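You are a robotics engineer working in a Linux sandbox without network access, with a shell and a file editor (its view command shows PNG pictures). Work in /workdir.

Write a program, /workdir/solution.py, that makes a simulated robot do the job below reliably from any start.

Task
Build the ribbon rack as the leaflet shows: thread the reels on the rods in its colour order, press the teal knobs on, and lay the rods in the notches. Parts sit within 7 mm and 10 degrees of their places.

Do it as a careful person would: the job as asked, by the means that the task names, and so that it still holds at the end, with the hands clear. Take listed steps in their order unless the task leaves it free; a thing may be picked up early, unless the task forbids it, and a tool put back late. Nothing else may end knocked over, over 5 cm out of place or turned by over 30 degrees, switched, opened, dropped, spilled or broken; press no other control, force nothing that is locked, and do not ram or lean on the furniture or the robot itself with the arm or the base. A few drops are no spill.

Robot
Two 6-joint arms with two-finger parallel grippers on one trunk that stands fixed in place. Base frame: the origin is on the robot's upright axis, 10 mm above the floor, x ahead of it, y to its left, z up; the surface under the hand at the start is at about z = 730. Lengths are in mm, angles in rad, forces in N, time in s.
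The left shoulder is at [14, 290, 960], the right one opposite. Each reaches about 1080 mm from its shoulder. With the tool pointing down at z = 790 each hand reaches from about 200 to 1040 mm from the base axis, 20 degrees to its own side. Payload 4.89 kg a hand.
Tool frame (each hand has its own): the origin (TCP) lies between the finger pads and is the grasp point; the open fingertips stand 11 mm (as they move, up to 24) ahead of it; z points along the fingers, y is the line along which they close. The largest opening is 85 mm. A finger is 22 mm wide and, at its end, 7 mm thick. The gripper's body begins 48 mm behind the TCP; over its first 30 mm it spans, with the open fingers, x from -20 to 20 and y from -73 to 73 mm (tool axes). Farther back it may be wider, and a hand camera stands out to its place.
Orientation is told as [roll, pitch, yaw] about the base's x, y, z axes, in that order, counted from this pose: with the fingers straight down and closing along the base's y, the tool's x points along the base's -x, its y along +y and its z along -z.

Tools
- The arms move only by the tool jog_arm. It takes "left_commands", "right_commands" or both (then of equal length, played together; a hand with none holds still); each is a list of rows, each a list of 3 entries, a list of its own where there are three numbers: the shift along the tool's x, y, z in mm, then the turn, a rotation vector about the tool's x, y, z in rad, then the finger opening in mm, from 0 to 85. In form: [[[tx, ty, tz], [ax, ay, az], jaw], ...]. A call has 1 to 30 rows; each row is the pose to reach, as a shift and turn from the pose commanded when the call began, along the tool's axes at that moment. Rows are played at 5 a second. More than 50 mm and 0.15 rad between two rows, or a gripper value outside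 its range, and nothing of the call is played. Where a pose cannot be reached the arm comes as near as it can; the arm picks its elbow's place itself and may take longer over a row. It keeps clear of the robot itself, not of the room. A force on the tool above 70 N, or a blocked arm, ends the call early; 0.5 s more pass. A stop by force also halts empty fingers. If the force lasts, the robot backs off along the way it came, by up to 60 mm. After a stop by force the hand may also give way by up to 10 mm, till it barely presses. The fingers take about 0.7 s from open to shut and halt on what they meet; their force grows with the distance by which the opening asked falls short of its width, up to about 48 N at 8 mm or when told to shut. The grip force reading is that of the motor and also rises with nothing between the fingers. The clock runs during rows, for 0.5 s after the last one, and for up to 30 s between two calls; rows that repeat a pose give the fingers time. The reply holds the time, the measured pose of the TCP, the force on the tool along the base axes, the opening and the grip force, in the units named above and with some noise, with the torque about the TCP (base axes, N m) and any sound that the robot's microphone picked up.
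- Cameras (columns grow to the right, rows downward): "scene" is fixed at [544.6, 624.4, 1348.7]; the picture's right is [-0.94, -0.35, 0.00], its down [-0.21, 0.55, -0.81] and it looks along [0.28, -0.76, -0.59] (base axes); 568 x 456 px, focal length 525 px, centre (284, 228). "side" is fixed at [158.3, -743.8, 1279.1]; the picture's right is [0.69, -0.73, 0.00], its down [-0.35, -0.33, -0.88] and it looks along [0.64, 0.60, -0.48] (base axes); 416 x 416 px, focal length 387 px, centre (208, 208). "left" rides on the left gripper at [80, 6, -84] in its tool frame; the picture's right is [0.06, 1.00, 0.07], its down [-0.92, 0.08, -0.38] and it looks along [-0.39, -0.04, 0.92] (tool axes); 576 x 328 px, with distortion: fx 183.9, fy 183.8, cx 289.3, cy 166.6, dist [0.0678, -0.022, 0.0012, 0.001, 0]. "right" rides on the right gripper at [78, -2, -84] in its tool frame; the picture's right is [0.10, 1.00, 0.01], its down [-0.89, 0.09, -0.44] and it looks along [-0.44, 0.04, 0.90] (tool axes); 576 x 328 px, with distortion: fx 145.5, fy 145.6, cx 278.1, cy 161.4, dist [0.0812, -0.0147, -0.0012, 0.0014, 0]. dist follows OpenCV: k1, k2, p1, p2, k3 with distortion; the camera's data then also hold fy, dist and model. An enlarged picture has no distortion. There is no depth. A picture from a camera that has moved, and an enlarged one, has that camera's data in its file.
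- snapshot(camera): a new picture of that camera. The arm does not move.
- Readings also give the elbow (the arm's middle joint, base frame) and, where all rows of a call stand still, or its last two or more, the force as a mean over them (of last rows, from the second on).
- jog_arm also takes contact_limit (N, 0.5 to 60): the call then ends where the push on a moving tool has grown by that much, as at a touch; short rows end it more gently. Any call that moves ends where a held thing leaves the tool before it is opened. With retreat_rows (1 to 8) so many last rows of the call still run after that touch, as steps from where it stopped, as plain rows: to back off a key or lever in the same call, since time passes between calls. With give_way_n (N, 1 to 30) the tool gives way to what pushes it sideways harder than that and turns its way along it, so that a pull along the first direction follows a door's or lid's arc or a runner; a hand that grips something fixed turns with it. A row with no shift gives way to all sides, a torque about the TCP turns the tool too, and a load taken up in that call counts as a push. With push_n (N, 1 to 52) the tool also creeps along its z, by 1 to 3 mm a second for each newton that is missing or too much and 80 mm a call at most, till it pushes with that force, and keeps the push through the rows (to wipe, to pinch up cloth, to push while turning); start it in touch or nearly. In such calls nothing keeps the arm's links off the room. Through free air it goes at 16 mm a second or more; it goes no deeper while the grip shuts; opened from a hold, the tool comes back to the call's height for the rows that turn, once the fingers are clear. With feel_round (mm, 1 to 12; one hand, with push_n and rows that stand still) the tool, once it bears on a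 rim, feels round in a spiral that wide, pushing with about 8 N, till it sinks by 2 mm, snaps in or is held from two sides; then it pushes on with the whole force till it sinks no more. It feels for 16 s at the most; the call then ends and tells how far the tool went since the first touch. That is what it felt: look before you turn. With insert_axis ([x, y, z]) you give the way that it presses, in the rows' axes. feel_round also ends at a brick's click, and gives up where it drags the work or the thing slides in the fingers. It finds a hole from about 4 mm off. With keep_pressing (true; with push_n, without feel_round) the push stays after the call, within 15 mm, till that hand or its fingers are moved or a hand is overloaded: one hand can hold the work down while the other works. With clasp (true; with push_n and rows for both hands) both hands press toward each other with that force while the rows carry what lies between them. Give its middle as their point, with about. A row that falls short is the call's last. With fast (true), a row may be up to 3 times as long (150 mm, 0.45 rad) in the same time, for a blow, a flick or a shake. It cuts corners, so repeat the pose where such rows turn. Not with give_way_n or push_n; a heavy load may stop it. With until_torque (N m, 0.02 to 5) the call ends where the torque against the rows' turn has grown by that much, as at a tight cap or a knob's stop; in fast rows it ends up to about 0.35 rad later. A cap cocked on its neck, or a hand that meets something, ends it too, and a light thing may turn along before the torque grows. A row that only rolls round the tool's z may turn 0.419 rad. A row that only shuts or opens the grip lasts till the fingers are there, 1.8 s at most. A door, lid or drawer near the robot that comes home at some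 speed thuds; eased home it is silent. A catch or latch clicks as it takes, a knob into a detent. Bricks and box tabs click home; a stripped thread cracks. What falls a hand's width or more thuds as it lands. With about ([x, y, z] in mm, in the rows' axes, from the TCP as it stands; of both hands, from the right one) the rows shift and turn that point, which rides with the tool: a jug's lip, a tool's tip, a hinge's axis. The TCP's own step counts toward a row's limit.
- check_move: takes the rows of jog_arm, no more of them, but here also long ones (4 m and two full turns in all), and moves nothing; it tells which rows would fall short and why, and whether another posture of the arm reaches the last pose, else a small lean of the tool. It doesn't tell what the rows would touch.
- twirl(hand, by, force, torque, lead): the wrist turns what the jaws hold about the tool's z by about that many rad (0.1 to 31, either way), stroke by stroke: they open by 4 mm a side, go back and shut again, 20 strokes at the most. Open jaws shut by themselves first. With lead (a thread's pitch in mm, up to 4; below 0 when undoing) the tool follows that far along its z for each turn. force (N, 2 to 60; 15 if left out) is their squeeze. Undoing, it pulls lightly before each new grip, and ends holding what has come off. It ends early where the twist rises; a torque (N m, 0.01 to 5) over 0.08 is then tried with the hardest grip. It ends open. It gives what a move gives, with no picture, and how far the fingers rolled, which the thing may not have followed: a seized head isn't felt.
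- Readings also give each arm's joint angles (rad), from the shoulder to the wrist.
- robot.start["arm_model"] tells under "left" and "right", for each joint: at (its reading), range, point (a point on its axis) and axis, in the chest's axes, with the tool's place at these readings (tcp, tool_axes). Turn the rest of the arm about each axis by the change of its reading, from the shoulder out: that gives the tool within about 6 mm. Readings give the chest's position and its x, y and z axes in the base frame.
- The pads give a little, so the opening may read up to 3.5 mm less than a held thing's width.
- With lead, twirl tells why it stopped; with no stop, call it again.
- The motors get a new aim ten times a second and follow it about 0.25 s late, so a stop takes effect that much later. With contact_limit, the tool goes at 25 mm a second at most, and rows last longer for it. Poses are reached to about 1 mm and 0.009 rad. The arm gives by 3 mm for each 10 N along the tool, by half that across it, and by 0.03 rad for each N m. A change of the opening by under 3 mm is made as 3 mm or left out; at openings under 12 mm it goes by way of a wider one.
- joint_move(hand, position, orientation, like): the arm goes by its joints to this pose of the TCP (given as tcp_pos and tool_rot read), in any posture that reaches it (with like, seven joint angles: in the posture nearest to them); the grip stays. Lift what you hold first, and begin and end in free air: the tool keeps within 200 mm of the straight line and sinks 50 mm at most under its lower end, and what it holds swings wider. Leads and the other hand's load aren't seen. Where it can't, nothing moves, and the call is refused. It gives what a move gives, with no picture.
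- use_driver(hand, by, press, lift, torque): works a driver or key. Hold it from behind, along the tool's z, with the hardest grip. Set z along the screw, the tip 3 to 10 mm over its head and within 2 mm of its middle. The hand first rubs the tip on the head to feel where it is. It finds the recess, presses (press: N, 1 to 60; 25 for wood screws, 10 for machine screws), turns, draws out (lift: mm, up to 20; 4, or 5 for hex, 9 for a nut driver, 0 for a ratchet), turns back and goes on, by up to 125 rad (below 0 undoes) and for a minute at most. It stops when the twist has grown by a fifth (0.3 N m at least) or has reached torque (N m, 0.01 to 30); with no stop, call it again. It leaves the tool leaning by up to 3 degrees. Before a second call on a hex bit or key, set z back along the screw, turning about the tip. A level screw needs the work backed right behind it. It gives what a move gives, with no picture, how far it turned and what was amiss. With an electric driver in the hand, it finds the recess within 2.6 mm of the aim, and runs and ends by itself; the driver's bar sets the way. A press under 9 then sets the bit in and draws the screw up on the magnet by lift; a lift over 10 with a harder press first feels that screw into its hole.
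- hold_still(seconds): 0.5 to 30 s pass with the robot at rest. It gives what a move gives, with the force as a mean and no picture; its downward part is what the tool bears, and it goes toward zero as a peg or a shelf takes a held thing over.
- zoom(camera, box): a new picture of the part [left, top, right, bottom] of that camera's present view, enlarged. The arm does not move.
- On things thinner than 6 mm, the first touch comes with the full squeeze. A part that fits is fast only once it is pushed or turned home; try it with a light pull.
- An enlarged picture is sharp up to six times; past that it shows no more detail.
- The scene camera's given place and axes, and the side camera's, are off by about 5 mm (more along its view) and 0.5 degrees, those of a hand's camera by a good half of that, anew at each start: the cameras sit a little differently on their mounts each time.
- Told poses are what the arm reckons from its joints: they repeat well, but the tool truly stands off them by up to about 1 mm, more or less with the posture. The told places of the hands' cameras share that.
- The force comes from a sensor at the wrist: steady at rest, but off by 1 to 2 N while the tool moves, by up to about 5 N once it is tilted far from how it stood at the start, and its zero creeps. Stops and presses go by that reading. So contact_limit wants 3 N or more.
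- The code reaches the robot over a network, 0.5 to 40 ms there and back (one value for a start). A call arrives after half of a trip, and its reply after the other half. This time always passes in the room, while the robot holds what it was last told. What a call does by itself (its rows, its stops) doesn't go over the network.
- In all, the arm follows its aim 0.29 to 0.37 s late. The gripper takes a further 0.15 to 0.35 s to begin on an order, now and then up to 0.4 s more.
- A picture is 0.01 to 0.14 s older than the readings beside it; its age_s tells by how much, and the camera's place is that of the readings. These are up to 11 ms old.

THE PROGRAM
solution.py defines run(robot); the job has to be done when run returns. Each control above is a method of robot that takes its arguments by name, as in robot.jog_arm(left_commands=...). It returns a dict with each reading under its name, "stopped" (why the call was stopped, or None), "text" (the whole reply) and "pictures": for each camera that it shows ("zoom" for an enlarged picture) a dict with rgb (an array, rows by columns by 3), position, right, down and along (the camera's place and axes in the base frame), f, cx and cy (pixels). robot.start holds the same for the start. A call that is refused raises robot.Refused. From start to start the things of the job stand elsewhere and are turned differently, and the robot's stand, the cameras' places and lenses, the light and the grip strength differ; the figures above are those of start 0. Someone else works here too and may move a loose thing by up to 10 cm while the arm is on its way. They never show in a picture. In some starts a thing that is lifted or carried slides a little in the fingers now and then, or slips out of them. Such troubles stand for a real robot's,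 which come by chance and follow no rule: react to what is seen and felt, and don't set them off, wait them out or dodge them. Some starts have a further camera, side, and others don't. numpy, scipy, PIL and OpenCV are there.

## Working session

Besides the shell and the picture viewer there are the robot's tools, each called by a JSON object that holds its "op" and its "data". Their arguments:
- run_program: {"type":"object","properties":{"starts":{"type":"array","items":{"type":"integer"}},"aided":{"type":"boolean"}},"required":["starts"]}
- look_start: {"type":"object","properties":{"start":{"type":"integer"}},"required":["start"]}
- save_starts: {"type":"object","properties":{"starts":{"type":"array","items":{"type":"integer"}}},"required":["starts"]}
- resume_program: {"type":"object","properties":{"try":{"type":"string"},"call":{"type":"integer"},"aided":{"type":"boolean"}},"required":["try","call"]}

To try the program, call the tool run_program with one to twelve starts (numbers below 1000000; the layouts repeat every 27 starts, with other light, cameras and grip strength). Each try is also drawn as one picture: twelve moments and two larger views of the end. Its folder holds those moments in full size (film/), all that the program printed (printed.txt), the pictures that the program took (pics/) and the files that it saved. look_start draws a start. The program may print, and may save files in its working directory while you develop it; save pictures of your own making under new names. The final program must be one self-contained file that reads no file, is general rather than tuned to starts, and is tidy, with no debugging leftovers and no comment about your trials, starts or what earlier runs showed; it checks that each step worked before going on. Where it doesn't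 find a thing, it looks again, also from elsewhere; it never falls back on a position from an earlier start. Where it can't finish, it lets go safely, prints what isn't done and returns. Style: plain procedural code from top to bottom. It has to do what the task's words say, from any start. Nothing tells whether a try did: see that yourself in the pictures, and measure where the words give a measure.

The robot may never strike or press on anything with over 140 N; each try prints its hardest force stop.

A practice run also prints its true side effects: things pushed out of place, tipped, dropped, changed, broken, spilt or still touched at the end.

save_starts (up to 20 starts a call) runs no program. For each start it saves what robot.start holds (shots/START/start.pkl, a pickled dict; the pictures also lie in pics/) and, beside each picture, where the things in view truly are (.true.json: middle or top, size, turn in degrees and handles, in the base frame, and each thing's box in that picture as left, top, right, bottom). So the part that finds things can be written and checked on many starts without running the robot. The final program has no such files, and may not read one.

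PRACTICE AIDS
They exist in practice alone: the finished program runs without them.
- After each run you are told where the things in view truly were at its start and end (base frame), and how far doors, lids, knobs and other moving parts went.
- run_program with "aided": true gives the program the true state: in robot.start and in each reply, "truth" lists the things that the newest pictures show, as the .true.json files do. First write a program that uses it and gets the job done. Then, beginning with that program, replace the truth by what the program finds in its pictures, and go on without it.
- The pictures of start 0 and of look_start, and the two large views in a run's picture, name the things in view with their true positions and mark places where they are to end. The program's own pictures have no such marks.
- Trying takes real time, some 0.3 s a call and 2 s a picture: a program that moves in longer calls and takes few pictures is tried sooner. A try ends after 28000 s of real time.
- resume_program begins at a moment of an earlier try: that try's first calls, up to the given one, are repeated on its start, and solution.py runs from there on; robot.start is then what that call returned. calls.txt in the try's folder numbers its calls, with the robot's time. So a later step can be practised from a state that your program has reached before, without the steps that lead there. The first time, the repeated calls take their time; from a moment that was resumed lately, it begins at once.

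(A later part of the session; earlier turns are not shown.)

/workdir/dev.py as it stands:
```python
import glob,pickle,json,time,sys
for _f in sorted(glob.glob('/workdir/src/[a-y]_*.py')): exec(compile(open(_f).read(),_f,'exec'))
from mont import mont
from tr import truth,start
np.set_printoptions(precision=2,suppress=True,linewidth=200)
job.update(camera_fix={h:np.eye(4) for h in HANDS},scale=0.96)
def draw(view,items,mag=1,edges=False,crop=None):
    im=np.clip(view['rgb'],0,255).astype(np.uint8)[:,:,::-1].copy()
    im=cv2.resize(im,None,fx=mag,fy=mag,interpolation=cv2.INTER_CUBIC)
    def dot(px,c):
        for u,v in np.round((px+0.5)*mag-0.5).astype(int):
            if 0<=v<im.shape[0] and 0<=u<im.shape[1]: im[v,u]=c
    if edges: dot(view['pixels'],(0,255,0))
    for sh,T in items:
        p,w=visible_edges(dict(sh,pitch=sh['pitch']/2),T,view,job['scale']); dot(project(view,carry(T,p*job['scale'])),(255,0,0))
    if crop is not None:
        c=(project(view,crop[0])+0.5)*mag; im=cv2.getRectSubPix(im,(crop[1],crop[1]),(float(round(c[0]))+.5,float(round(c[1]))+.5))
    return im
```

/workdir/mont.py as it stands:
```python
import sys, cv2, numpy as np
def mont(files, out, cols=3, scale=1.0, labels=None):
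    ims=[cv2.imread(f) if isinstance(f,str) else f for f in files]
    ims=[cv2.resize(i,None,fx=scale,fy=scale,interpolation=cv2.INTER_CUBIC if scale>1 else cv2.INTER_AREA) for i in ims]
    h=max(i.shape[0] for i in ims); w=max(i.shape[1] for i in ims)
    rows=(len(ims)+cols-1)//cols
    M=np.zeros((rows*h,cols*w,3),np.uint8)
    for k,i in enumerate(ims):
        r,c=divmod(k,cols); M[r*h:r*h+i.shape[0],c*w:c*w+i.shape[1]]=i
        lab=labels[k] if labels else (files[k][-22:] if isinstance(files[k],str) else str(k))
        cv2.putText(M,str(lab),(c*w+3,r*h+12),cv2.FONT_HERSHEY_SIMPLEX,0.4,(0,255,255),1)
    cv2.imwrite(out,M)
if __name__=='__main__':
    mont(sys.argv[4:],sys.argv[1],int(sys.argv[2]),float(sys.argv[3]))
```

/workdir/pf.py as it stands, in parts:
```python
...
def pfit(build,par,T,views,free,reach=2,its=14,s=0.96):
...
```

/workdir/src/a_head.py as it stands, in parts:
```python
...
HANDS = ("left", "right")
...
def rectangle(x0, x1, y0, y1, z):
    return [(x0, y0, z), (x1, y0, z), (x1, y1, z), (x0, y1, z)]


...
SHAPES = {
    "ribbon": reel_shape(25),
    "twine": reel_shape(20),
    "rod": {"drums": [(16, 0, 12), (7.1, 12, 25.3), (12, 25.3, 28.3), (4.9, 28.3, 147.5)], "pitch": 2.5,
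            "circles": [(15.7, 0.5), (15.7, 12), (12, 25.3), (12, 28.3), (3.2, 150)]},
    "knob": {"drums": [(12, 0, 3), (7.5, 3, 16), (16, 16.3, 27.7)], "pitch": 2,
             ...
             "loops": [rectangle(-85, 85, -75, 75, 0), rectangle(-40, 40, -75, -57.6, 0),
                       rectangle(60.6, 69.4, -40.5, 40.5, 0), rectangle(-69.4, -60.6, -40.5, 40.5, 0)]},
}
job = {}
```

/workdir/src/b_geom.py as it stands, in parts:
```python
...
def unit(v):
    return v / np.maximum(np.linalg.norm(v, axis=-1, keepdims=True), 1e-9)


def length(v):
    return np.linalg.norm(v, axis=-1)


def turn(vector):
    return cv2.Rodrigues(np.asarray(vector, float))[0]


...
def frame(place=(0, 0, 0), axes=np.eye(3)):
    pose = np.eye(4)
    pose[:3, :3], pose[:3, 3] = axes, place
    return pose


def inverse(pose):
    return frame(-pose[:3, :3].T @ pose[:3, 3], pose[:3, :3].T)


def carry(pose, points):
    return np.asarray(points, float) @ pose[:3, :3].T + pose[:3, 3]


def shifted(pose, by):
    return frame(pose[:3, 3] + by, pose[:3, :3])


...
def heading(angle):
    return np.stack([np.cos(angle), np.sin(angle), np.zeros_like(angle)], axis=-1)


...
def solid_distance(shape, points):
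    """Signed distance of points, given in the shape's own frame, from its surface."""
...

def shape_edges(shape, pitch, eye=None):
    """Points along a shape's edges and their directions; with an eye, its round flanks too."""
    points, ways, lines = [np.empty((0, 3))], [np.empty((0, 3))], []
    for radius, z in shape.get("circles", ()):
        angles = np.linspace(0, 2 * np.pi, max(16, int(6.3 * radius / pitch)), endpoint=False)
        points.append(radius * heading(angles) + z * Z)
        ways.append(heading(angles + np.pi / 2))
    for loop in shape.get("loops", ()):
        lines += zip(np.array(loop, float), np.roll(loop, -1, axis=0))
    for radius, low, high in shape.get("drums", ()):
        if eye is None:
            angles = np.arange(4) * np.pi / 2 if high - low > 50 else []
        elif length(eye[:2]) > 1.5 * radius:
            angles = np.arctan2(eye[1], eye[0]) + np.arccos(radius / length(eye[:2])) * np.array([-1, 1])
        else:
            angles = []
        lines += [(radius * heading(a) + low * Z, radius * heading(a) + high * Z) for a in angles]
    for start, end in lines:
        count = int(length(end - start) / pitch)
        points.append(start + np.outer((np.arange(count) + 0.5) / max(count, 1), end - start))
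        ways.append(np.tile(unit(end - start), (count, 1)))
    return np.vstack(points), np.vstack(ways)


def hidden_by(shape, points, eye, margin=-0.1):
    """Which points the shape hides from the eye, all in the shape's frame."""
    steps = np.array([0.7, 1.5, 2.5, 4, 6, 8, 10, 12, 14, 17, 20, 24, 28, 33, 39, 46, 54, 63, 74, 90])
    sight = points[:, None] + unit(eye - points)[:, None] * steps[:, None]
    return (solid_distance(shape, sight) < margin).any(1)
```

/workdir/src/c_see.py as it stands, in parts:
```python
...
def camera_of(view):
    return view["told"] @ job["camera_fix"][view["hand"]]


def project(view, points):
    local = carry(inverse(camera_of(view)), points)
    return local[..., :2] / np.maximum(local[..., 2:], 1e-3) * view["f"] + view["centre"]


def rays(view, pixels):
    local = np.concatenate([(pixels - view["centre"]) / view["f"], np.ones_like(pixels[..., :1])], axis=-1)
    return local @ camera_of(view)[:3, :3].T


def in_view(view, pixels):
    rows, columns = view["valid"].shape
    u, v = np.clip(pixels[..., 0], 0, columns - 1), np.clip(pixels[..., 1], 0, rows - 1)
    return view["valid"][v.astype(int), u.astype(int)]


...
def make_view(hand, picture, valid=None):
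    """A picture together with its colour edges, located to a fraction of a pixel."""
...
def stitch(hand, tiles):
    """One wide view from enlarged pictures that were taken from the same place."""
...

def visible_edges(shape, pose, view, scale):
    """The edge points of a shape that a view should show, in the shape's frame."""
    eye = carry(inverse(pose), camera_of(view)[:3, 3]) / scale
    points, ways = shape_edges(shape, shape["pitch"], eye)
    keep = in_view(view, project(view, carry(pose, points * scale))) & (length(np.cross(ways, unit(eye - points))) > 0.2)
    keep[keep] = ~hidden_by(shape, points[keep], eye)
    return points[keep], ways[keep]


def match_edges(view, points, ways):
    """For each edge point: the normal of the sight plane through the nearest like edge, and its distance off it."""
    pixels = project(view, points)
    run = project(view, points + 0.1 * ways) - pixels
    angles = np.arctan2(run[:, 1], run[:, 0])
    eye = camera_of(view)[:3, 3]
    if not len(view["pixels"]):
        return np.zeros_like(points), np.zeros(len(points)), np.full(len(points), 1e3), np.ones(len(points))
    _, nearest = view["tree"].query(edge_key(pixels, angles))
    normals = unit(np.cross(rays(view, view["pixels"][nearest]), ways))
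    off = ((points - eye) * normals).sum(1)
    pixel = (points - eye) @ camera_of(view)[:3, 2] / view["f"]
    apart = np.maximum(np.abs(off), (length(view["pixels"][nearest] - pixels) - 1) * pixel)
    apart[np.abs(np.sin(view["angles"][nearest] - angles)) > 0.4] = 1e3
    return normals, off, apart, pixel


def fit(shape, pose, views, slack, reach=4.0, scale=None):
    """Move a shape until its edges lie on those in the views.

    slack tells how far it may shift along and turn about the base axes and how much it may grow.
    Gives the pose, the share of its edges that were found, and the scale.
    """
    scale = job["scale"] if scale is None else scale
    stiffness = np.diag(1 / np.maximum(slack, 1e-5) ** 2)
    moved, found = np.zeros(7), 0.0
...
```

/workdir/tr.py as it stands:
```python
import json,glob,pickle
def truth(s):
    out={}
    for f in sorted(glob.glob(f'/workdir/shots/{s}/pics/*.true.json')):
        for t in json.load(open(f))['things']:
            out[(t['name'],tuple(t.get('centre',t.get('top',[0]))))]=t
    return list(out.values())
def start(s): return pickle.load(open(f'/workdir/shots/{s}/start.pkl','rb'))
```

{"op": "run_program", "data": {"starts": [0]}}

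```text
start 0: the program ran to its end; ended at 155 s after 103 calls; force stops 1, the hardest at 81 N; side effects: the hand isn't clear of rr knob0; picture: runs/007_start0/film.png
truly, at the start (base frame, mm): ribbon rack base middle [790.0, -140.0, 739.0], turned 172.0 degrees; rack side middle [948.0, 135.0, 789.0], turned 91.0 degrees; reel rod middle [832.0, 160.0, 810.0], turned -26.0 degrees; pink twine reel middle [938.0, 228.0, 747.0], turned 130.0 degrees; yellow twine reel middle [784.0, 114.0, 747.0], turned 99.0 degrees; green twine reel middle [648.0, -452.0, 747.0], turned -145.0 degrees; blue twine reel middle [700.0, 208.0, 747.0], turned 101.0 degrees; purple twine reel middle [632.0, -397.0, 747.0], turned 147.0 degrees; red twine reel middle [920.0, -365.0, 747.0], turned 54.0 degrees; rack side middle [873.0, -442.0, 789.0], turned 75.0 degrees; reel rod middle [743.0, -554.0, 802.0], turned -53.0 degrees; blue ribbon reel middle [831.0, -332.0, 747.0], turned 95.0 degrees; red ribbon reel middle [825.0, 224.0, 747.0], turned -143.0 degrees; yellow ribbon reel middle [798.0, 44.0, 747.0], turned -44.0 degrees; purple ribbon reel middle [692.0, 111.0, 747.0], turned -115.0 degrees; pink ribbon reel middle [663.0, -297.0, 747.0], turned 108.0 degrees
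truly, at the end (base frame, mm): ribbon rack base middle [794.0, -140.0, 739.0], turned 172.0 degrees; rack side middle [948.0, 135.0, 789.0], turned 91.0 degrees; reel rod middle [833.0, 160.0, 810.0], turned -28.0 degrees; pink twine reel middle [938.0, 228.0, 747.0], turned 130.0 degrees; yellow twine reel middle [784.0, 114.0, 747.0], turned 98.0 degrees; green twine reel middle [634.0, -458.0, 747.0], turned -145.0 degrees; blue twine reel middle [700.0, 208.0, 747.0], turned 101.0 degrees; purple twine reel middle [655.0, -399.0, 747.0], turned 148.0 degrees; red twine reel middle [906.0, -371.0, 747.0], turned 54.0 degrees; rack side middle [732.0, -132.0, 784.0], turned -98.0 degrees; reel rod middle [741.0, -554.0, 802.0], turned -52.0 degrees; blue ribbon reel middle [742.0, -554.0, 766.0], turned 97.0 degrees; red ribbon reel middle [825.0, 224.0, 747.0], turned -143.0 degrees; yellow ribbon reel middle [798.0, 44.0, 747.0], turned -44.0 degrees; purple ribbon reel middle [692.0, 111.0, 747.0], turned -115.0 degrees; pink ribbon reel middle [741.0, -554.0, 783.0], turned 108.0 degrees
nded pose now lies on the row's line, as far along as the tool got
thread 120.0 [742.8, -553.6, 898.0] [-0.1, 0.4, 1.4] 0.0 37.2 stopped in row 4 (right hand): the force on the tool changed by as much as was asked; the commanded pose now lies on the row's line, as far along as the tool got ['stops so far: 1, the hardest at 81 N', "stopped in row 4 (right hand): the force on the tool changed by as much as was asked; the commanded pose now lies on the row's line, as far along as the tool got"]
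open 121.6 [742.7, -553.7, 897.9] [0.4, 0.0, 0.0] 56.0 0.0 None ['stops so far: 1, the hardest at 81 N']
grip 136.1 [838.9, 104.4, 770.2] [-0.4, -0.5, 0.7] 30.4 48.1 None ['stops so far: 1, the hardest at 81 N']
up 137.6 [836.7, 46.9, 928.3] [-0.5, -0.4, 0.2] 30.4 47.8 None ['left hand out of reach, approached as far as the arm can: row 4 (row 4: joint 3 at its end (1 is at the shoulder); short by 12.0 mm and 0.0 rad)', 'stops so far: 1, the hardest at 81 N']
knob 0.8235294117647058 [831.37 158.88 886.9 ]
rod 0.8814432989690721 [831.29 159.35 738.02]
[832.   155.89 914.27]
stopped stopped in row 10 (left hand): the force on the tool changed by as much as was asked; the commanded pose now lies on the row's line, as far along as the tool got
down 143.2 [832.5, 155.9, 905.2] [-0.4, -1.2, 2.2] 30.4 47.6 stopped in row 10 (left hand): the force on the tool changed by as much as was asked; the commanded pose now lies on the row's line, as far along as the tool got ['stops so far: 1, the hardest at 81 N', "stopped in row 10 (left hand): the force on the tool changed by as much as was asked; the commanded pose now lies on the row's line, as far along as the tool got"]
push8 144.6 [832.5, 156.3, 904.8] [-0.9, -1.2, 8.1] 30.4 48.0 None ['stops so far: 1, the hardest at 81 N']
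push16 146.1 [832.7, 155.9, 903.7] [-1.5, -1.4, 15.4] 30.4 48.1 None ['heard: snap', 'stops so far: 1, the hardest at 81 N']
push24 147.5 [833.0, 155.5, 903.3] [-0.9, -0.8, 23.9] 30.4 47.9 None ['stops so far: 1, the hardest at 81 N']
push32 148.9 [833.7, 155.4, 903.2] [-1.1, -1.0, 30.8] 30.4 48.5 None ['stops so far: 1, the hardest at 81 N']
push42 150.3 [834.2, 154.9, 902.7] [-1.3, 0.1, 40.9] 30.4 47.8 None ['stops so far: 1, the hardest at 81 N']
push52 151.8 [834.6, 155.1, 893.3] [-1.0, -0.5, 41.8] 30.0 47.7 None ['stops so far: 1, the hardest at 81 N']
open 154.0 [835.0, 155.4, 893.8] [-0.2, -1.5, 1.3] 50.0 0.0 None ['stops so far: 1, the hardest at 81 N']
knob 0.940677966101695 [832.8  160.06 870.93]
```

```bash
cd /workdir; cut -c1-260 runs/007_start0/printed.txt | head -36; python3 - <<'E'
import pickle,cv2
from mont import mont
D=pickle.load(open('runs/007_start0/close.pkl','rb'))
sel=[('g',0),('g',1),('g',3),('tab',0),('tab',1),('tab',2),('held',0),('held',1),('held',2),('reel',0),('reel',3),('knob',0)]
ims=[D[k][i][1]['rgb'][::-1,::-1,::-1][:,80:-80].copy() for k,i in sel]
mont(ims,'v/a.png',4,1)
E
```

```text
w 7.9 [600.0, 150.0, 949.7] [-0.3, 0.5, 0.6] 85.2 0.1 None []
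w 9.4 [600.0, 150.0, 949.7] [-0.4, 0.3, 0.7] 55.2 0.0 None []
w 10.9 [600.0, 150.0, 949.7] [-0.6, 0.4, 0.7] 30.4 0.0 None []
w 12.3 [600.0, 150.0, 949.7] [-0.5, 0.1, 0.7] 0.0 34.4 None []
0.9774436090225563 [ 873.19 -442.54  751.04]
grip 26.0 [874.0, -437.9, 814.9] [-0.2, 0.3, -0.1] 7.6 48.1 None []
lift 27.4 [874.2, -437.9, 845.4] [-0.5, -0.1, -0.5] 7.6 47.6 None []
inhand 0.9016393442622951 [-0.03  0.27 -0.04] [-0.15 -0.08 -0.07]
base 0.8095238095238095 [ 790.17 -139.56  747.24]
[ 727.68 -135.88  811.24]
above 42.6 [728.2, -135.6, 829.3] [0.0, -0.3, -0.2] 7.6 47.5 None []
down 45.2 [727.7, -135.5, 810.7] [-0.1, 0.0, 1.3] 7.6 47.8 None []
feel 62.6 [730.7, -136.2, 809.9] [-2.4, 1.0, 9.0] 7.6 48.3 None ['the right tool went since the first touch: [2.7, -0.6, -0.6]']
push 64.2 [731.1, -136.5, 809.9] [-8.8, -2.1, 39.5] 7.6 48.3 None []
open 66.5 [731.2, -136.5, 810.2] [0.2, 0.8, 0.1] 35.6 0.0 None []
grip 77.6 [831.6, -332.4, 763.7] [0.5, 0.1, 0.0] 47.6 47.2 None []
up 79.0 [831.1, -331.5, 919.9] [-0.4, -0.3, -0.6] 47.6 47.5 None []
thread 85.4 [742.9, -553.8, 833.3] [-0.1, 0.4, 0.4] 47.6 47.6 None []
open 86.8 [742.8, -553.8, 833.3] [-0.1, 0.5, 0.5] 66.4 0.0 None []
grip 95.6 [662.9, -297.0, 763.1] [0.4, -0.2, 0.6] 46.0 47.4 None []
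up 97.0 [663.0, -297.1, 920.2] [0.2, 0.6, -0.6] 46.0 47.0 None []
thread 105.1 [742.1, -553.5, 833.7] [0.1, 0.4, 0.3] 46.0 47.0 None []
open 106.5 [742.0, -553.8, 833.6] [0.0, 0.3, 0.0] 66.4 0.0 None []
grip 115.2 [637.1, -398.5, 779.0] [-3.2, -0.4, 6.0] 0.0 37.7 stopped in row 1 (right hand): the force on the tool passed its limit at 81 N (the readings are from after the stop); the commanded pose is now the measured one ['stops so far: 1, the hardest at 81 N
stopped stopped in row 3 (right hand): the held thing left the tool; the commanded pose is now the measured one
up 116.2 [634.1, -397.0, 849.5] [0.2, 0.3, -0.2] 0.0 36.9 stopped in row 3 (right hand): the held thing left the tool; the commanded pose is now the measured one ['stops so far: 1, the hardest at 81 N', 'stopped in row 3 (right hand): the held thing left the t
stopped stopped in row 4 (right hand): the force on the tool changed by as much as was asked; the commanded pose now lies on the row's line, as far along as the tool got
thread 120.0 [742.8, -553.6, 898.0] [-0.1, 0.4, 1.4] 0.0 37.2 stopped in row 4 (right hand): the force on the tool changed by as much as was asked; the commanded pose now lies on the row's line, as far along as the tool got ['stops so far: 1, the hardest at 81
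open 121.6 [742.7, -553.7, 897.9] [0.4, 0.0, 0.0] 56.0 0.0 None ['stops so far: 1, the hardest at 81 N']
grip 136.1 [838.9, 104.4, 770.2] [-0.4, -0.5, 0.7] 30.4 48.1 None ['stops so far: 1, the hardest at 81 N']
up 137.6 [836.7, 46.9, 928.3] [-0.5, -0.4, 0.2] 30.4 47.8 None ['left hand out of reach, approached as far as the arm can: row 4 (row 4: joint 3 at its end (1 is at the shoulder); short by 12.0 mm and 0.0 rad)', 'stops so far: 1, the hardest at 81 N']
knob 0.8235294117647058 [831.37 158.88 886.9 ]
rod 0.8814432989690721 [831.29 159.35 738.02]
[832.   155.89 914.27]
stopped stopped in row 10 (left hand): the force on the tool changed by as much as was asked; the commanded pose now lies on the row's line, as far along as the tool got
down 143.2 [832.5, 155.9, 905.2] [-0.4, -1.2, 2.2] 30.4 47.6 stopped in row 10 (left hand): the force on the tool changed by as much as was asked; the commanded pose now lies on the row's line, as far along as the tool got ['stops so far: 1, the hardest at 81 
```

View /workdir/v/a.png

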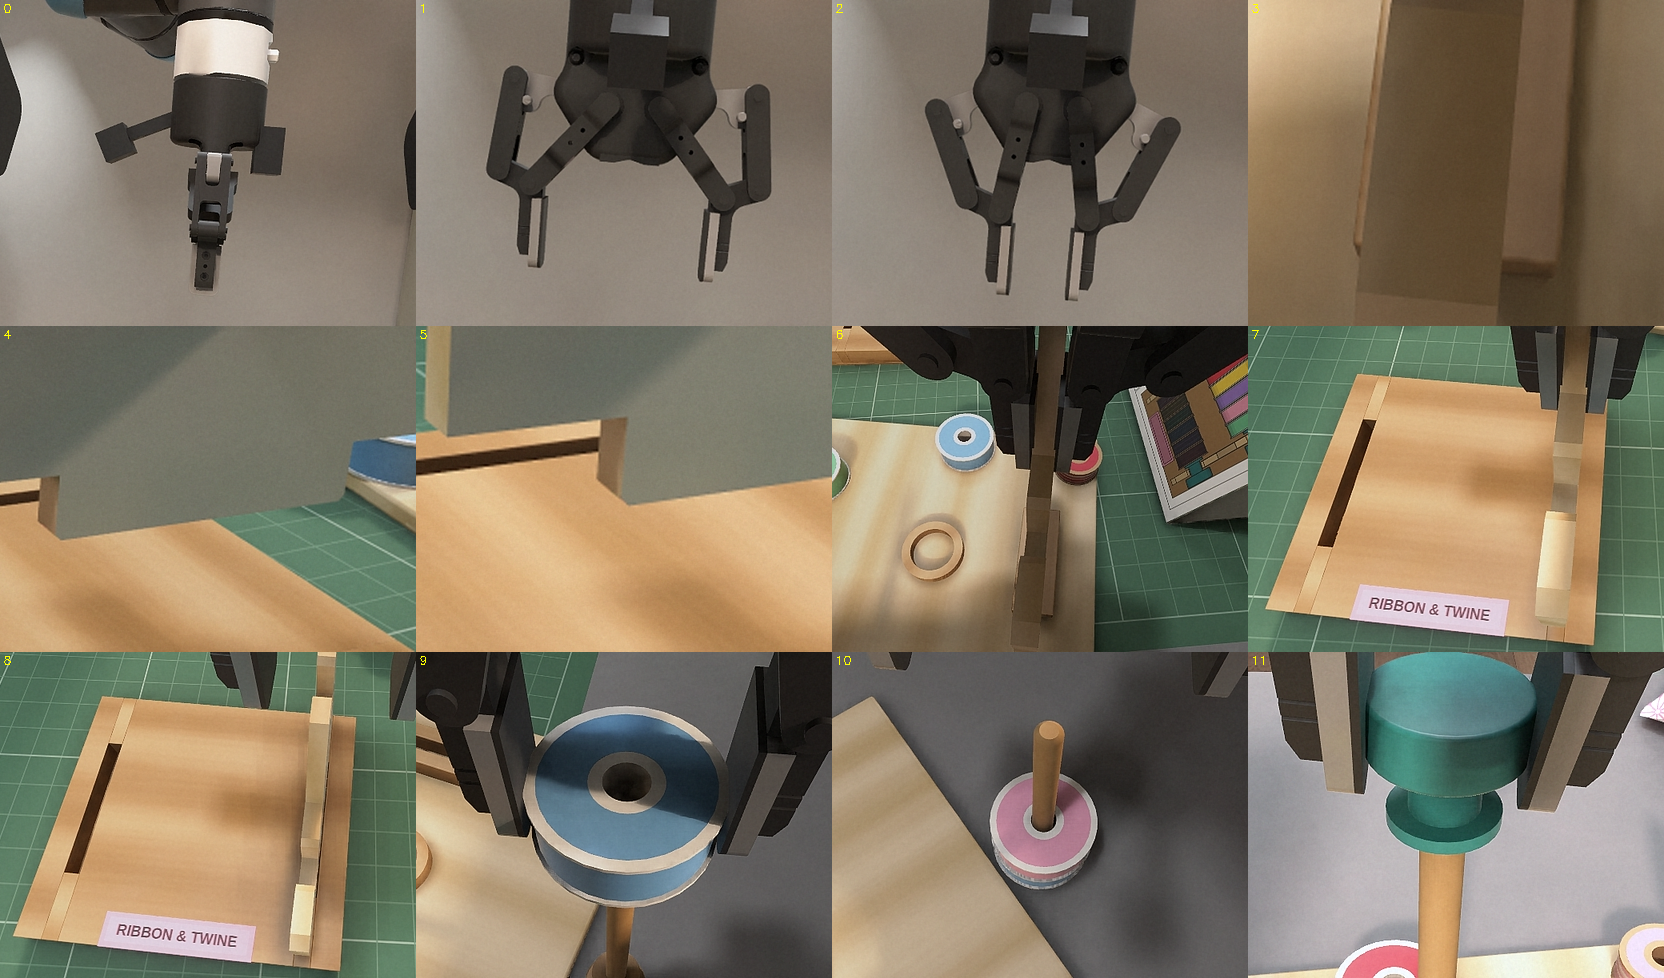

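```bash
cd /workdir
cat > t4.py <<'E'
from dev import *
job['camera_fix']=pickle.load(open('fix0.pkl','rb'))
def rect(v,o,a,b,ra,rb,k,g=10):
    A,B=np.meshgrid(np.arange(ra[0],ra[1],1/k),np.arange(rb[1],rb[0],-1/k))
    px=project(v,np.array(o)+(A[...,None]*a+B[...,None]*b)).astype(np.float32)
    im=cv2.remap(np.clip(v['rgb'],0,255).astype(np.uint8),px[...,0],px[...,1],cv2.INTER_CUBIC)[:,:,::-1].copy()
    for x in range(ra[0],ra[1],g): im[::3,int((x-ra[0])*k)]=(0,0,255) if x%(5*g)==0 else (255,255,0)
    for y in range(rb[1],rb[0],-g): im[int((rb[1]-y)*k),::3]=(0,0,255) if y%(5*g)==0 else (255,255,0)
    return im
if __name__=='__main__':
    D=pickle.load(open('runs/007_start0/close.pkl','rb'))
    ims=[]
    for i in (0,1,3):
        h,p,T,w=D['g'][i]; T=T['left']; v=make_view(h,p)
        ims.append(rect(v,T[:3,3],T[:3,0 if i==0 else 1],Z,(-70,120) if i==0 else (-90,90),(-30,170),3))
    cv2.imwrite('v/a.png',np.hstack(ims))
    d=start(0)
    def tri(obs):
        A=np.zeros((3,3));b=np.zeros(3)
        for c,(u,v) in obs:
            r=unit(np.array(c['along'])+np.array(c['right'])*(u-c['cx'])/c['f']+np.array(c['down'])*(v-c['cy'])/c['f']); M=np.eye(3)-np.outer(r,r); A+=M; b+=M@c['position']
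        return np.linalg.solve(A,b)
    z=json.load(open('runs/003_start0/pics/011_zoom.json')); s=d['pictures']['scene']; k=1728/1676
    P=[tri([(z,((a-1117.3)*k,(b-1327.2)*k)),(s,c)]) for (a,b),c in (((1452,1429),(182,247)),((1424,1599),(97,117)),((1169,1581),(215,51)),((1175,1382),(273,160)))]
    print(np.array(P),length(np.diff(P+P[:1],axis=0)))
E
python3 t4.py
```

```text
[[1002.68  -42.44  738.67]
 [1141.56  -54.07  974.61]
 [1100.95 -425.38  980.58]
 [ 962.88 -411.99  746.01]] [274.02 373.57 272.51 371.76]
```

View /workdir/v/a.png

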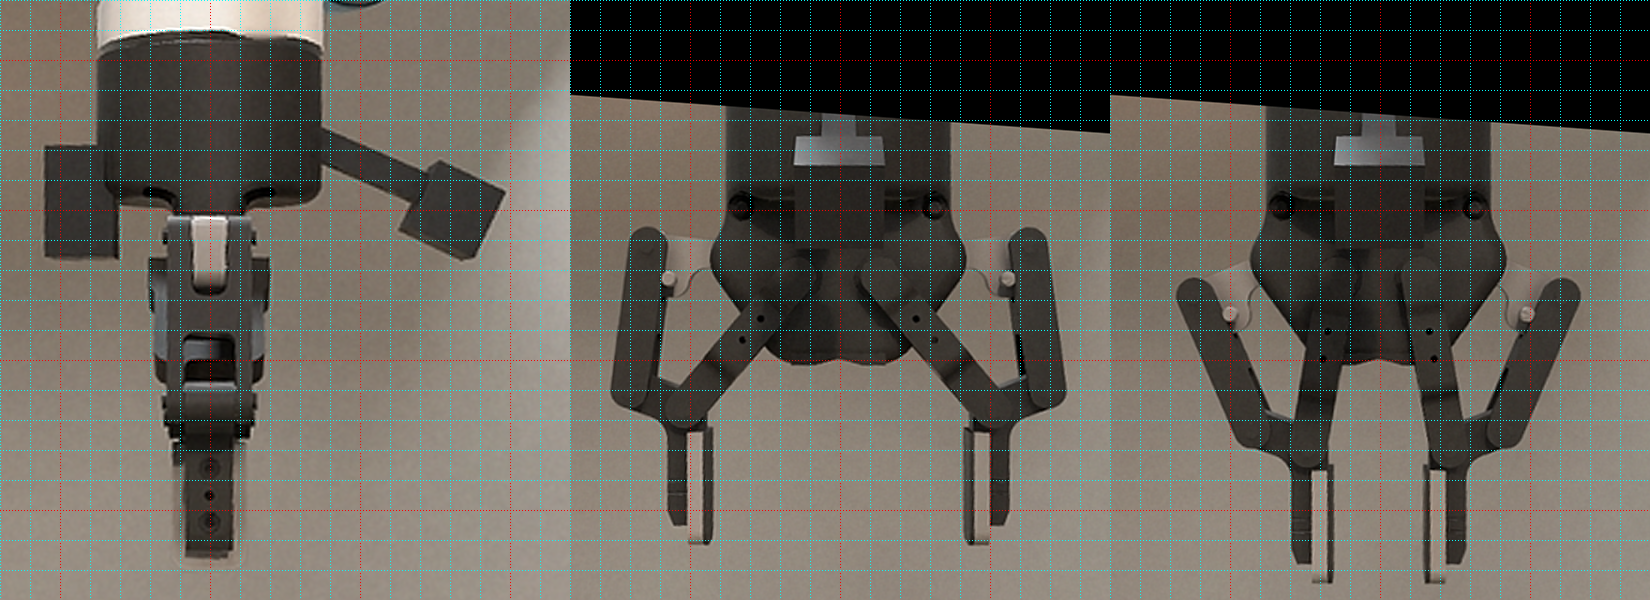

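```bash
cd /workdir
cat > t5.py <<'E'
from t4 import *
D=pickle.load(open('runs/005_start0/survey.pkl','rb'))
v=stitch('left',D[2]['left']); a=heading(np.radians(91.))
i1=rect(v,[948,135,738],-a,np.cross(Z,-a),(-140,140),(-320,60),1.6,20)
v=stitch('right',D[1]['right']); a=heading(np.radians(75.))
i2=rect(v,[873,-442,738],-a,np.cross(Z,-a),(-140,140),(-320,60),1.6,20)
z=json.load(open('runs/003_start0/pics/011_zoom.json')); z['rgb']=cv2.imread('runs/003_start0/pics/011_zoom.png')[:,:,::-1].copy()
v=make_view('right',z)
a=unit(np.array([-40.2,-370.4,0])); b=np.cross(Z,a)*0.5+Z*0.866
T=frame([982.8,-227.2,738],np.column_stack([a,b,np.cross(a,b)]))
from pf import pfit
V=[v,stitch('right',D[1]['right']),stitch('right',D[2]['right']),stitch('right',D[5]['right']),stitch('left',D[2]['left']),stitch('left',D[5]['left'])]
sh,T=pfit(lambda w,h: dict(loops=[rectangle(-w,w,0,h,0)],pitch=4),dict(w=186,h=273),T,V,[1]*6,8,s=1)
print(T)
i3=rect(v,T[:3,3],T[:3,0],T[:3,1],(-200,200),(-24,280),2,20)
cv2.imwrite('v/a.png',np.hstack([i1,i2,i3]))
E
python3 t5.py
```

```text
{'w': 186.52, 'h': 272.85} [ 981.55 -226.77  740.8 ] w 0.23
[[  -0.09    0.5    -0.86  981.55]
 [  -1.     -0.04    0.08 -226.77]
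 [   0.      0.86    0.5   740.8 ]
 [   0.      0.      0.      1.  ]]
```

View /workdir/v/a.png

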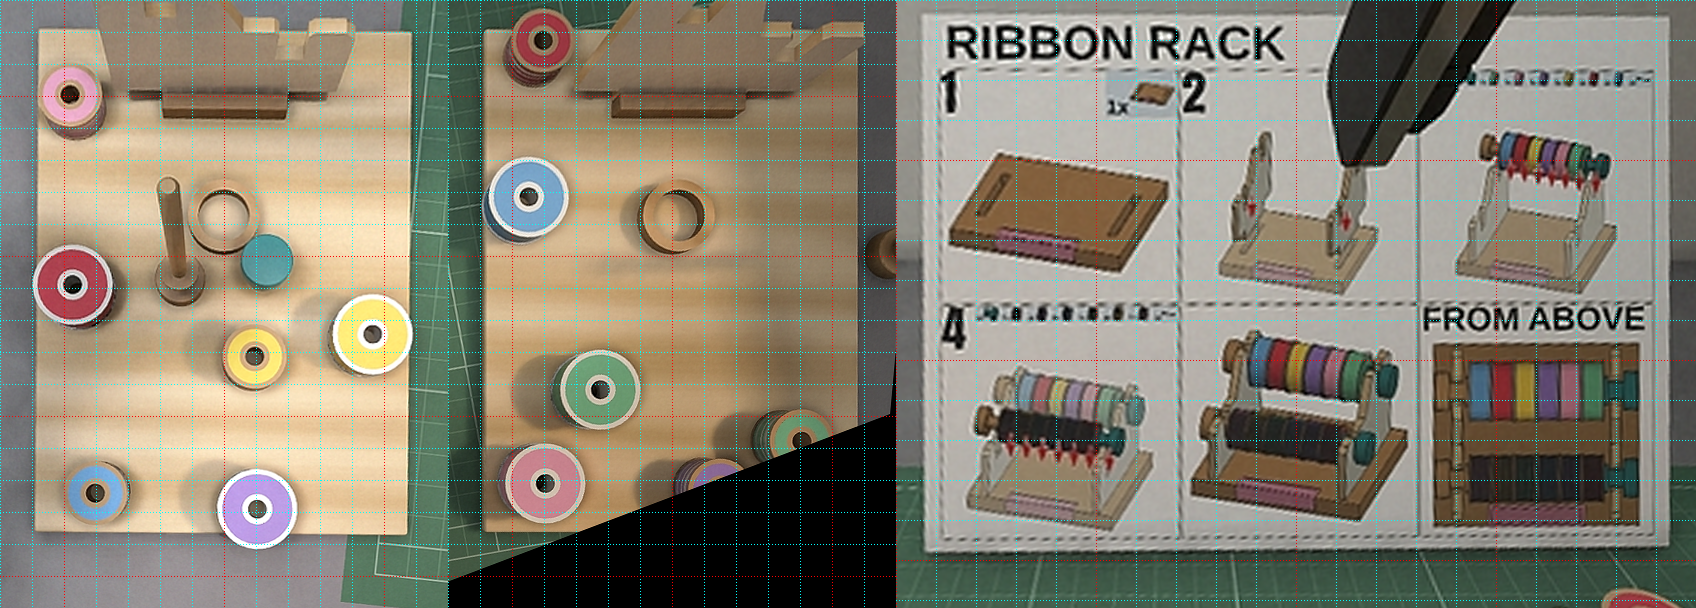

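```bash
cd /workdir
python3 - <<'E'
import re
p='/workdir/src/a_head.py'; s=open(p).read()
s=s.replace('''rectangle(-69.4, -60.6, -40.5, 40.5, 0)]},
}''','''rectangle(-69.4, -60.6, -40.5, 40.5, 0)]},
    "board": {"blocks": [((-121, -204, -8), (121, 123, 0)), ((-40, 66, 0), (40, 94, 10.5))], "drums": [(23, 0, 7.5)],
              "circles": [(17.5, 7.5), (23, 7.5)], "loops": [rectangle(-121, 121, -204, 123, 0)], "pitch": 6},
    "leaflet": {"blocks": [((-187, -10, -30), (187, 273, 0))], "pitch": 4,
                "loops": [rectangle(-186.5, 186.5, 6, 273, 0), rectangle(68, 171, 17, 108.5, 0),
                          rectangle(86, 153, 70, 99, 0), rectangle(86, 153, 29, 52.5, 0)]},
}''')
open(p,'w').write(s)
p='/workdir/src/b_geom.py'; s=open(p).read()
s=s.replace('''def shape_edges(shape, pitch, eye=None):
    """Points along a shape's edges and their directions; with an eye, its round flanks too."""''','''def shape_edges(shape, pitch, eye=Z):
    """Points along a shape's edges and along its round flanks as the eye sees them, and their directions."""''')
s=s.replace('''        if eye is None:
            angles = np.arange(4) * np.pi / 2 if high - low > 50 else []
        elif length(eye[:2]) > 1.5 * radius:
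            angles = np.arctan2(eye[1], eye[0]) + np.arccos(radius / length(eye[:2])) * np.array([-1, 1])
        else:
            angles = []
''','''        angles = np.arange(4) * np.pi / 2
        if length(eye[:2]) > radius:
            angles = np.arctan2(eye[1], eye[0]) + np.arccos(radius / length(eye[:2])) * np.array([-1, 1])
''')
open(p,'w').write(s)
p='/workdir/src/c_see.py'; s=open(p).read()
i=s.index('def visible_edges'); j=s.index('def match_edges'); k=s.index('def fit(')
s=s[:i]+'''def new_thing(kind, pose=np.eye(4)):
    size = np.full(3, 1.0 if kind == "leaflet" else job["scale"])
    return {"kind": kind, "name": kind, "shape": SHAPES[kind], "pose": pose, "size": size, "match": 0.0}


def points_of(thing, points):
    return carry(thing["pose"], np.asarray(points) * thing["size"])


def own_points(thing, points):
    return carry(inverse(thing["pose"]), points) / thing["size"]


def outline_of(thing):
    return points_of(thing, shape_edges(thing["shape"], 6)[0])


def middle_of(thing):
    points = shape_edges(thing["shape"], 6)[0]
    return points_of(thing, (points.min(0) + points.max(0)) / 2)


def distance_to(thing, points):
    return solid_distance(thing["shape"], own_points(thing, points)) * thing["size"][0]


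def visible_edges(thing, view, others=()):
    """The edge points of a thing that a view should show, in the frame of its shape."""
    camera = camera_of(view)[:3, 3]
    eye = own_points(thing, camera)
    points, ways = shape_edges(thing["shape"], thing["shape"]["pitch"], eye)
    placed = points_of(thing, points)
    keep = in_view(view, project(view, placed)) & (length(np.cross(ways, unit(eye - points))) > 0.15)
    keep[keep] = ~hidden_by(thing["shape"], points[keep], eye)
    for other in others:
        keep[keep] = ~hidden_by(other["shape"], own_points(other, placed[keep]), own_points(other, camera))
    return points[keep], ways[keep]


'''+s[j:k]+'''def fit(thing, views, shift=5.0, rise=5.0, tilt=0.0, spin=0.1, grow=0.0, stretch=0.0, reach=3.0, others=()):
    """A copy of the thing, moved within the given freedoms until its edges lie on those in the views.

    Its "match" is the share of its edges that were found.
    """
    thing = dict(thing, match=0.0)
    stiffness = np.diag(1 / np.maximum([shift, shift, rise, tilt, tilt, spin, grow, stretch], 1e-5) ** 2)
    moved, rounds = np.zeros(8), int(5 + 3 * np.log(reach))
    for count in range(rounds):
        if count in (0, rounds - 4):
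            edges = [(view, *visible_edges(thing, view, others)) for view in views]
            edges = [entry for entry in edges if len(entry[1]) >= 20]
            views = [entry[0] for entry in edges]
            if not edges:
                return dict(thing, match=0.0)
        place, axes = thing["pose"][:3, 3], thing["pose"][:3, :3]
        normal, pull, hits = stiffness.copy(), -stiffness @ moved, []
        for view, points, ways in edges:
            arms = points_of(thing, points) - place
            normals, off, apart, pixel = match_edges(view, place + arms, ways @ axes.T)
            fine = 0.5 * pixel + 0.15
            weight = 0.2 / fine ** 2 / (1 + (apart / np.maximum(reach * 0.65 ** count, fine)) ** 2) ** 2
            rows = np.column_stack([normals, np.cross(arms, normals), (arms * normals).sum(1),
                                    (arms @ axes[:, 1]) * (normals @ axes[:, 1])])
            normal += rows.T @ (rows * weight[:, None])
            pull -= rows.T @ (weight * off)
            hits.append(apart < 1.3 * fine)
        step = np.linalg.solve(normal, pull)
        moved += step
        hits = np.concatenate(hits)
        thing.update(pose=frame(place + step[:3], turn(step[3:6]) @ axes),
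                     size=thing["size"] * (1 + step[6] + step[7] * Y), match=hits.sum() / (len(hits) + 8))
    return thing
'''
open(p,'w').write(s)
E
cat > src/d_find.py <<'E'


# ---------------------------------------------------------------- searching the table

def edge_slopes(view):
    """For each edge of a view: where its ray runs per mm of fall, and its class (12 level headings, or upright)."""
    sight = rays(view, view["pixels"])
    ahead = rays(view, view["pixels"] + heading(view["angles"])[:, :2])
    falls = sight[:, 2] < -0.2
    slopes = sight[falls, :2] / -sight[falls, 2:]
    run = ahead[falls, :2] / -ahead[falls, 2:] - slopes
    angles = np.arctan2(run[:, 1], run[:, 0])
    upright = np.abs(np.sin(angles - np.arctan2(slopes[:, 1], slopes[:, 0]))) < 0.2
    classes = np.floor(angles * 12 / np.pi).astype(int)
    return (np.vstack([slopes, slopes, slopes[upright]]).astype(np.float32),
            np.concatenate([classes % 12, (classes + 1) % 12, np.full(upright.sum(), 12)]))


def edge_maps(views, slopes, grid, z):
    """How well the views agree that an edge of each class passes over each cell of the grid at this height."""
    rows, columns = grid.shape[:2]
    cell = grid[1, 0, 0] - grid[0, 0, 0]
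    total, cover = np.zeros((13, rows, columns), np.uint8), 0.7
    for view, (slope, classes) in zip(views, slopes):
        eye = camera_of(view)[:3, 3]
        i, j = (slope * np.float32((eye[2] - z) / cell) + np.float32((eye - grid[0, 0])[:2] / cell + 0.5)).astype(int).T
        inside = (i > 0) & (i < rows) & (j > 0) & (j < columns)
        total[classes[inside], i[inside], j[inside]] += 1
        cover = cover + in_view(view, project(view, grid[::4, ::4] + z * Z)).astype(np.float32)
    maps = total / cv2.resize(cover, (columns, rows))
    return [cv2.GaussianBlur(layer, (0, 0), 0.8) - cv2.blur(layer, (9, 9)) for layer in maps]


def likely_poses(thing, views, slopes, area, turns, count):
    """The best places for a thing that keeps its height and lean, and the best of the given turns at each."""
    cell = 2.0 if len(turns) == 1 else 3.0
    grid = np.stack(np.meshgrid(np.arange(*area[0], cell), np.arange(*area[1], cell), 0.0, indexing="ij"), -1)[:, :, 0]
    eye = own_points(thing, thing["pose"][:3, 3] + 1e4 * Z)
    points, ways = shape_edges(thing["shape"], 2 * thing["shape"]["pitch"], eye)
    keep = ~hidden_by(thing["shape"], points, eye)
    points, ways = points_of(thing, points[keep]), ways[keep] @ thing["pose"][:3, :3].T
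    upright, level = np.abs(ways[:, 2]) > 0.97, np.abs(ways[:, 2]) < 0.3
    top = points[:, 2].max()
    storeys = np.where(upright, 15 * np.ceil((top - points[:, 2]) / 15), 3 * np.round((top - points[:, 2]) / 3))
    rows, columns = grid.shape[:2]
    rim = int(length(points[:, :2]).max() / cell) + 2
    votes = np.zeros((len(turns), rows, columns), np.float32)
    for storey in np.unique(storeys[upright | level]):
        maps = [np.pad(layer, rim) for layer in edge_maps(views, slopes, grid, top - storey)]
        here = (upright | level) & (storeys == storey)
        for vote, angle in zip(votes, turns):
            offsets = np.round(points[here] @ turn(angle * Z).T / cell).astype(int) + rim
            classes = np.round((np.arctan2(ways[here, 1], ways[here, 0]) + angle) * 12 / np.pi).astype(int) % 12
            for (i, j, _), layer in zip(offsets, np.where(upright[here], 12, classes)):
                vote += maps[layer][i:i + rows, j:j + columns]
    best = votes.max(0)
    peaks = np.argwhere(best == ndimage.maximum_filter(best, 7))
    peaks = peaks[np.argsort(-best[tuple(peaks.T)])[:count]]
    return [frame(grid[i, j], turn(turns[votes[:, i, j].argmax()] * Z)) @ thing["pose"] for i, j in peaks]


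def resting_poses(thing, fallen):
    """The ways a thing lies on a surface at the origin: as it is laid out, or after falling over."""
    s, kind = thing["size"][0], thing["kind"]
    if kind in ("ribbon", "twine"):
        ways = [(thing["shape"]["drums"][0][0], 90)] if fallen else [(8.8, 0)]
    elif kind == "rod" and thing.get("reels"):
        ways = [(SHAPES[thing["takes"]]["drums"][0][0] - 1, 90)] if fallen else [(0, 0)]
    elif fallen:
        ways = {"knob": [(28, 180), (16, 90), (12, 76)], "rod": [(17, 94), (16, 85)], "side": [(4, 90), (4, -90)]}.get(kind, [])
    elif kind == "leaflet":
        return [frame(10 * Z, turn(-np.pi / 2 * Z) @ turn(np.pi / 3 * X))]
    else:
        ways = [({"knob": 0, "rod": 0, "side": 14, "base": 18, "board": 8}[kind], 0)]
    return [frame(height * s * Z, turn(np.radians(lean) * Y)) for height, lean in ways]


def search(thing, views, floors, count, fallen=False, area=((340, 1150), (-680, 680))):
    """Copies of the thing fitted wherever the views may show it on one of the floors, the best first."""
    slopes = [edge_slopes(view) for view in views]
    found = []
    for rest, floor in itertools.product(resting_poses(thing, fallen), floors):
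        turns = np.radians(np.arange(0, 360, 4))
        if "loops" not in thing["shape"] and abs(rest[2, 2]) > 0.99:
            turns = [0.0]
        elif thing["kind"] in ("board", "leaflet"):
            turns = np.radians(np.arange(0, 360, 2))
        for pose in likely_poses(dict(thing, pose=shifted(rest, floor * Z)), views, slopes, area, turns, count):
            guess = dict(thing, pose=pose)
            middle = middle_of(guess)
            if any(other["match"] > 0.75 and length(middle_of(other) - middle) < 12 for other in found):
                continue
            nearest = sorted((view for view in views if in_view(view, project(view, middle))),
                             key=lambda view: length(camera_of(view)[:3, 3] - middle))[:6]
            found.append(fit(guess, nearest, tilt=0.15 if len(nearest) > 1 else 0.0))
    return sorted(found, key=lambda other: -other["match"])
E
cat > t6.py <<'E'
from dev import *
s=int(sys.argv[1])
D=pickle.load(open(f'runs/005_start{s}/survey.pkl','rb'))
V=[stitch(h,d[h]) for d in D for h in HANDS]
TR=truth(s); t=time.time()
for v in V[:6]:
    for kind in ('ribbon','twine'):
        F=search(new_thing(kind),[v],[745],8)
        print(kind,[(round(f['match'],2).item(),*(lambda t:(t['name'].split()[1][:2],int(length(np.array(t['centre'])-f['pose'][:3,3]))))(min(TR,key=lambda t:length(np.array(t['centre'])-f['pose'][:3,3])))) for f in F[:7]])
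print(time.time()-t)
E
python3 t6.py 17
```

```text
ribbon [(0.85, 'ri', 64), (0.83, 'ri', 1), (0.79, 'ri', 3), (0.36, 'tw', 76), (0.29, 'tw', 11), (0.26, 'tw', 8), (0.24, 'tw', 3)]
twine [(0.8, 'tw', 5), (0.78, 'tw', 3), (0.44, 'ri', 10), (0.38, 'tw', 9), (0.33, 'tw', 81), (0.32, 'tw', 75), (0.26, 'ri', 5)]
ribbon [(0.85, 'ri', 66), (0.84, 'ri', 4), (0.69, 'ri', 9), (0.47, 'ri', 6), (0.36, 'ro', 88), (0.32, 'tw', 81), (0.28, 'tw', 65)]
twine [(0.85, 'tw', 3), (0.69, 'tw', 7), (0.46, 'tw', 13), (0.43, 'ri', 8), (0.42, 'ro', 89), (0.41, 'ri', 14), (0.39, 'ri', 73)]
ribbon [(0.89, 'ri', 3), (0.48, 'tw', 80), (0.38, 'tw', 6), (0.22, 'ro', 53), (0.21, 'ro', 103), (0.19, 'ro', 71), (0.19, 'ra', 113)]
twine [(0.81, 'tw', 2), (0.37, 'tw', 76), (0.31, 'si', 79), (0.3, 'ri', 8), (0.26, 'ri', 314), (0.21, 'ra', 134), (0.2, 'ro', 118)]
ribbon [(0.93, 'ri', 7), (0.88, 'ri', 7), (0.66, 'ri', 5), (0.52, 'si', 83), (0.28, 'tw', 141), (0.26, 'tw', 12), (0.24, 'tw', 5)]
twine [(0.84, 'tw', 5), (0.79, 'tw', 3), (0.75, 'tw', 5), (0.52, 'ri', 10), (0.45, 'si', 76), (0.42, 'si', 83), (0.39, 'ri', 9)]
ribbon [(0.82, 'ri', 5), (0.49, 'tw', 78), (0.41, 'tw', 5), (0.38, 'ri', 9), (0.2, 'ro', 84), (0.19, 'ri', 19), (0.16, 'ra', 104)]
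twine [(0.89, 'tw', 8), (0.88, 'tw', 5), (0.32, 'tw', 75), (0.26, 'ri', 6), (0.25, 'ro', 48), (0.22, 'ro', 81), (0.16, 'ro', 55)]
ribbon [(0.88, 'ri', 6), (0.72, 'ri', 6), (0.5, 'ri', 4), (0.44, 'ro', 80), (0.31, 'tw', 6), (0.28, 'tw', 4), (0.21, 'ro', 57)]
twine [(0.79, 'tw', 4), (0.72, 'tw', 4), (0.59, 'tw', 14), (0.53, 'ri', 11), (0.35, 'ri', 11), (0.35, 'si', 76), (0.3, 'ri', 11)]
1.1141407489776611
```

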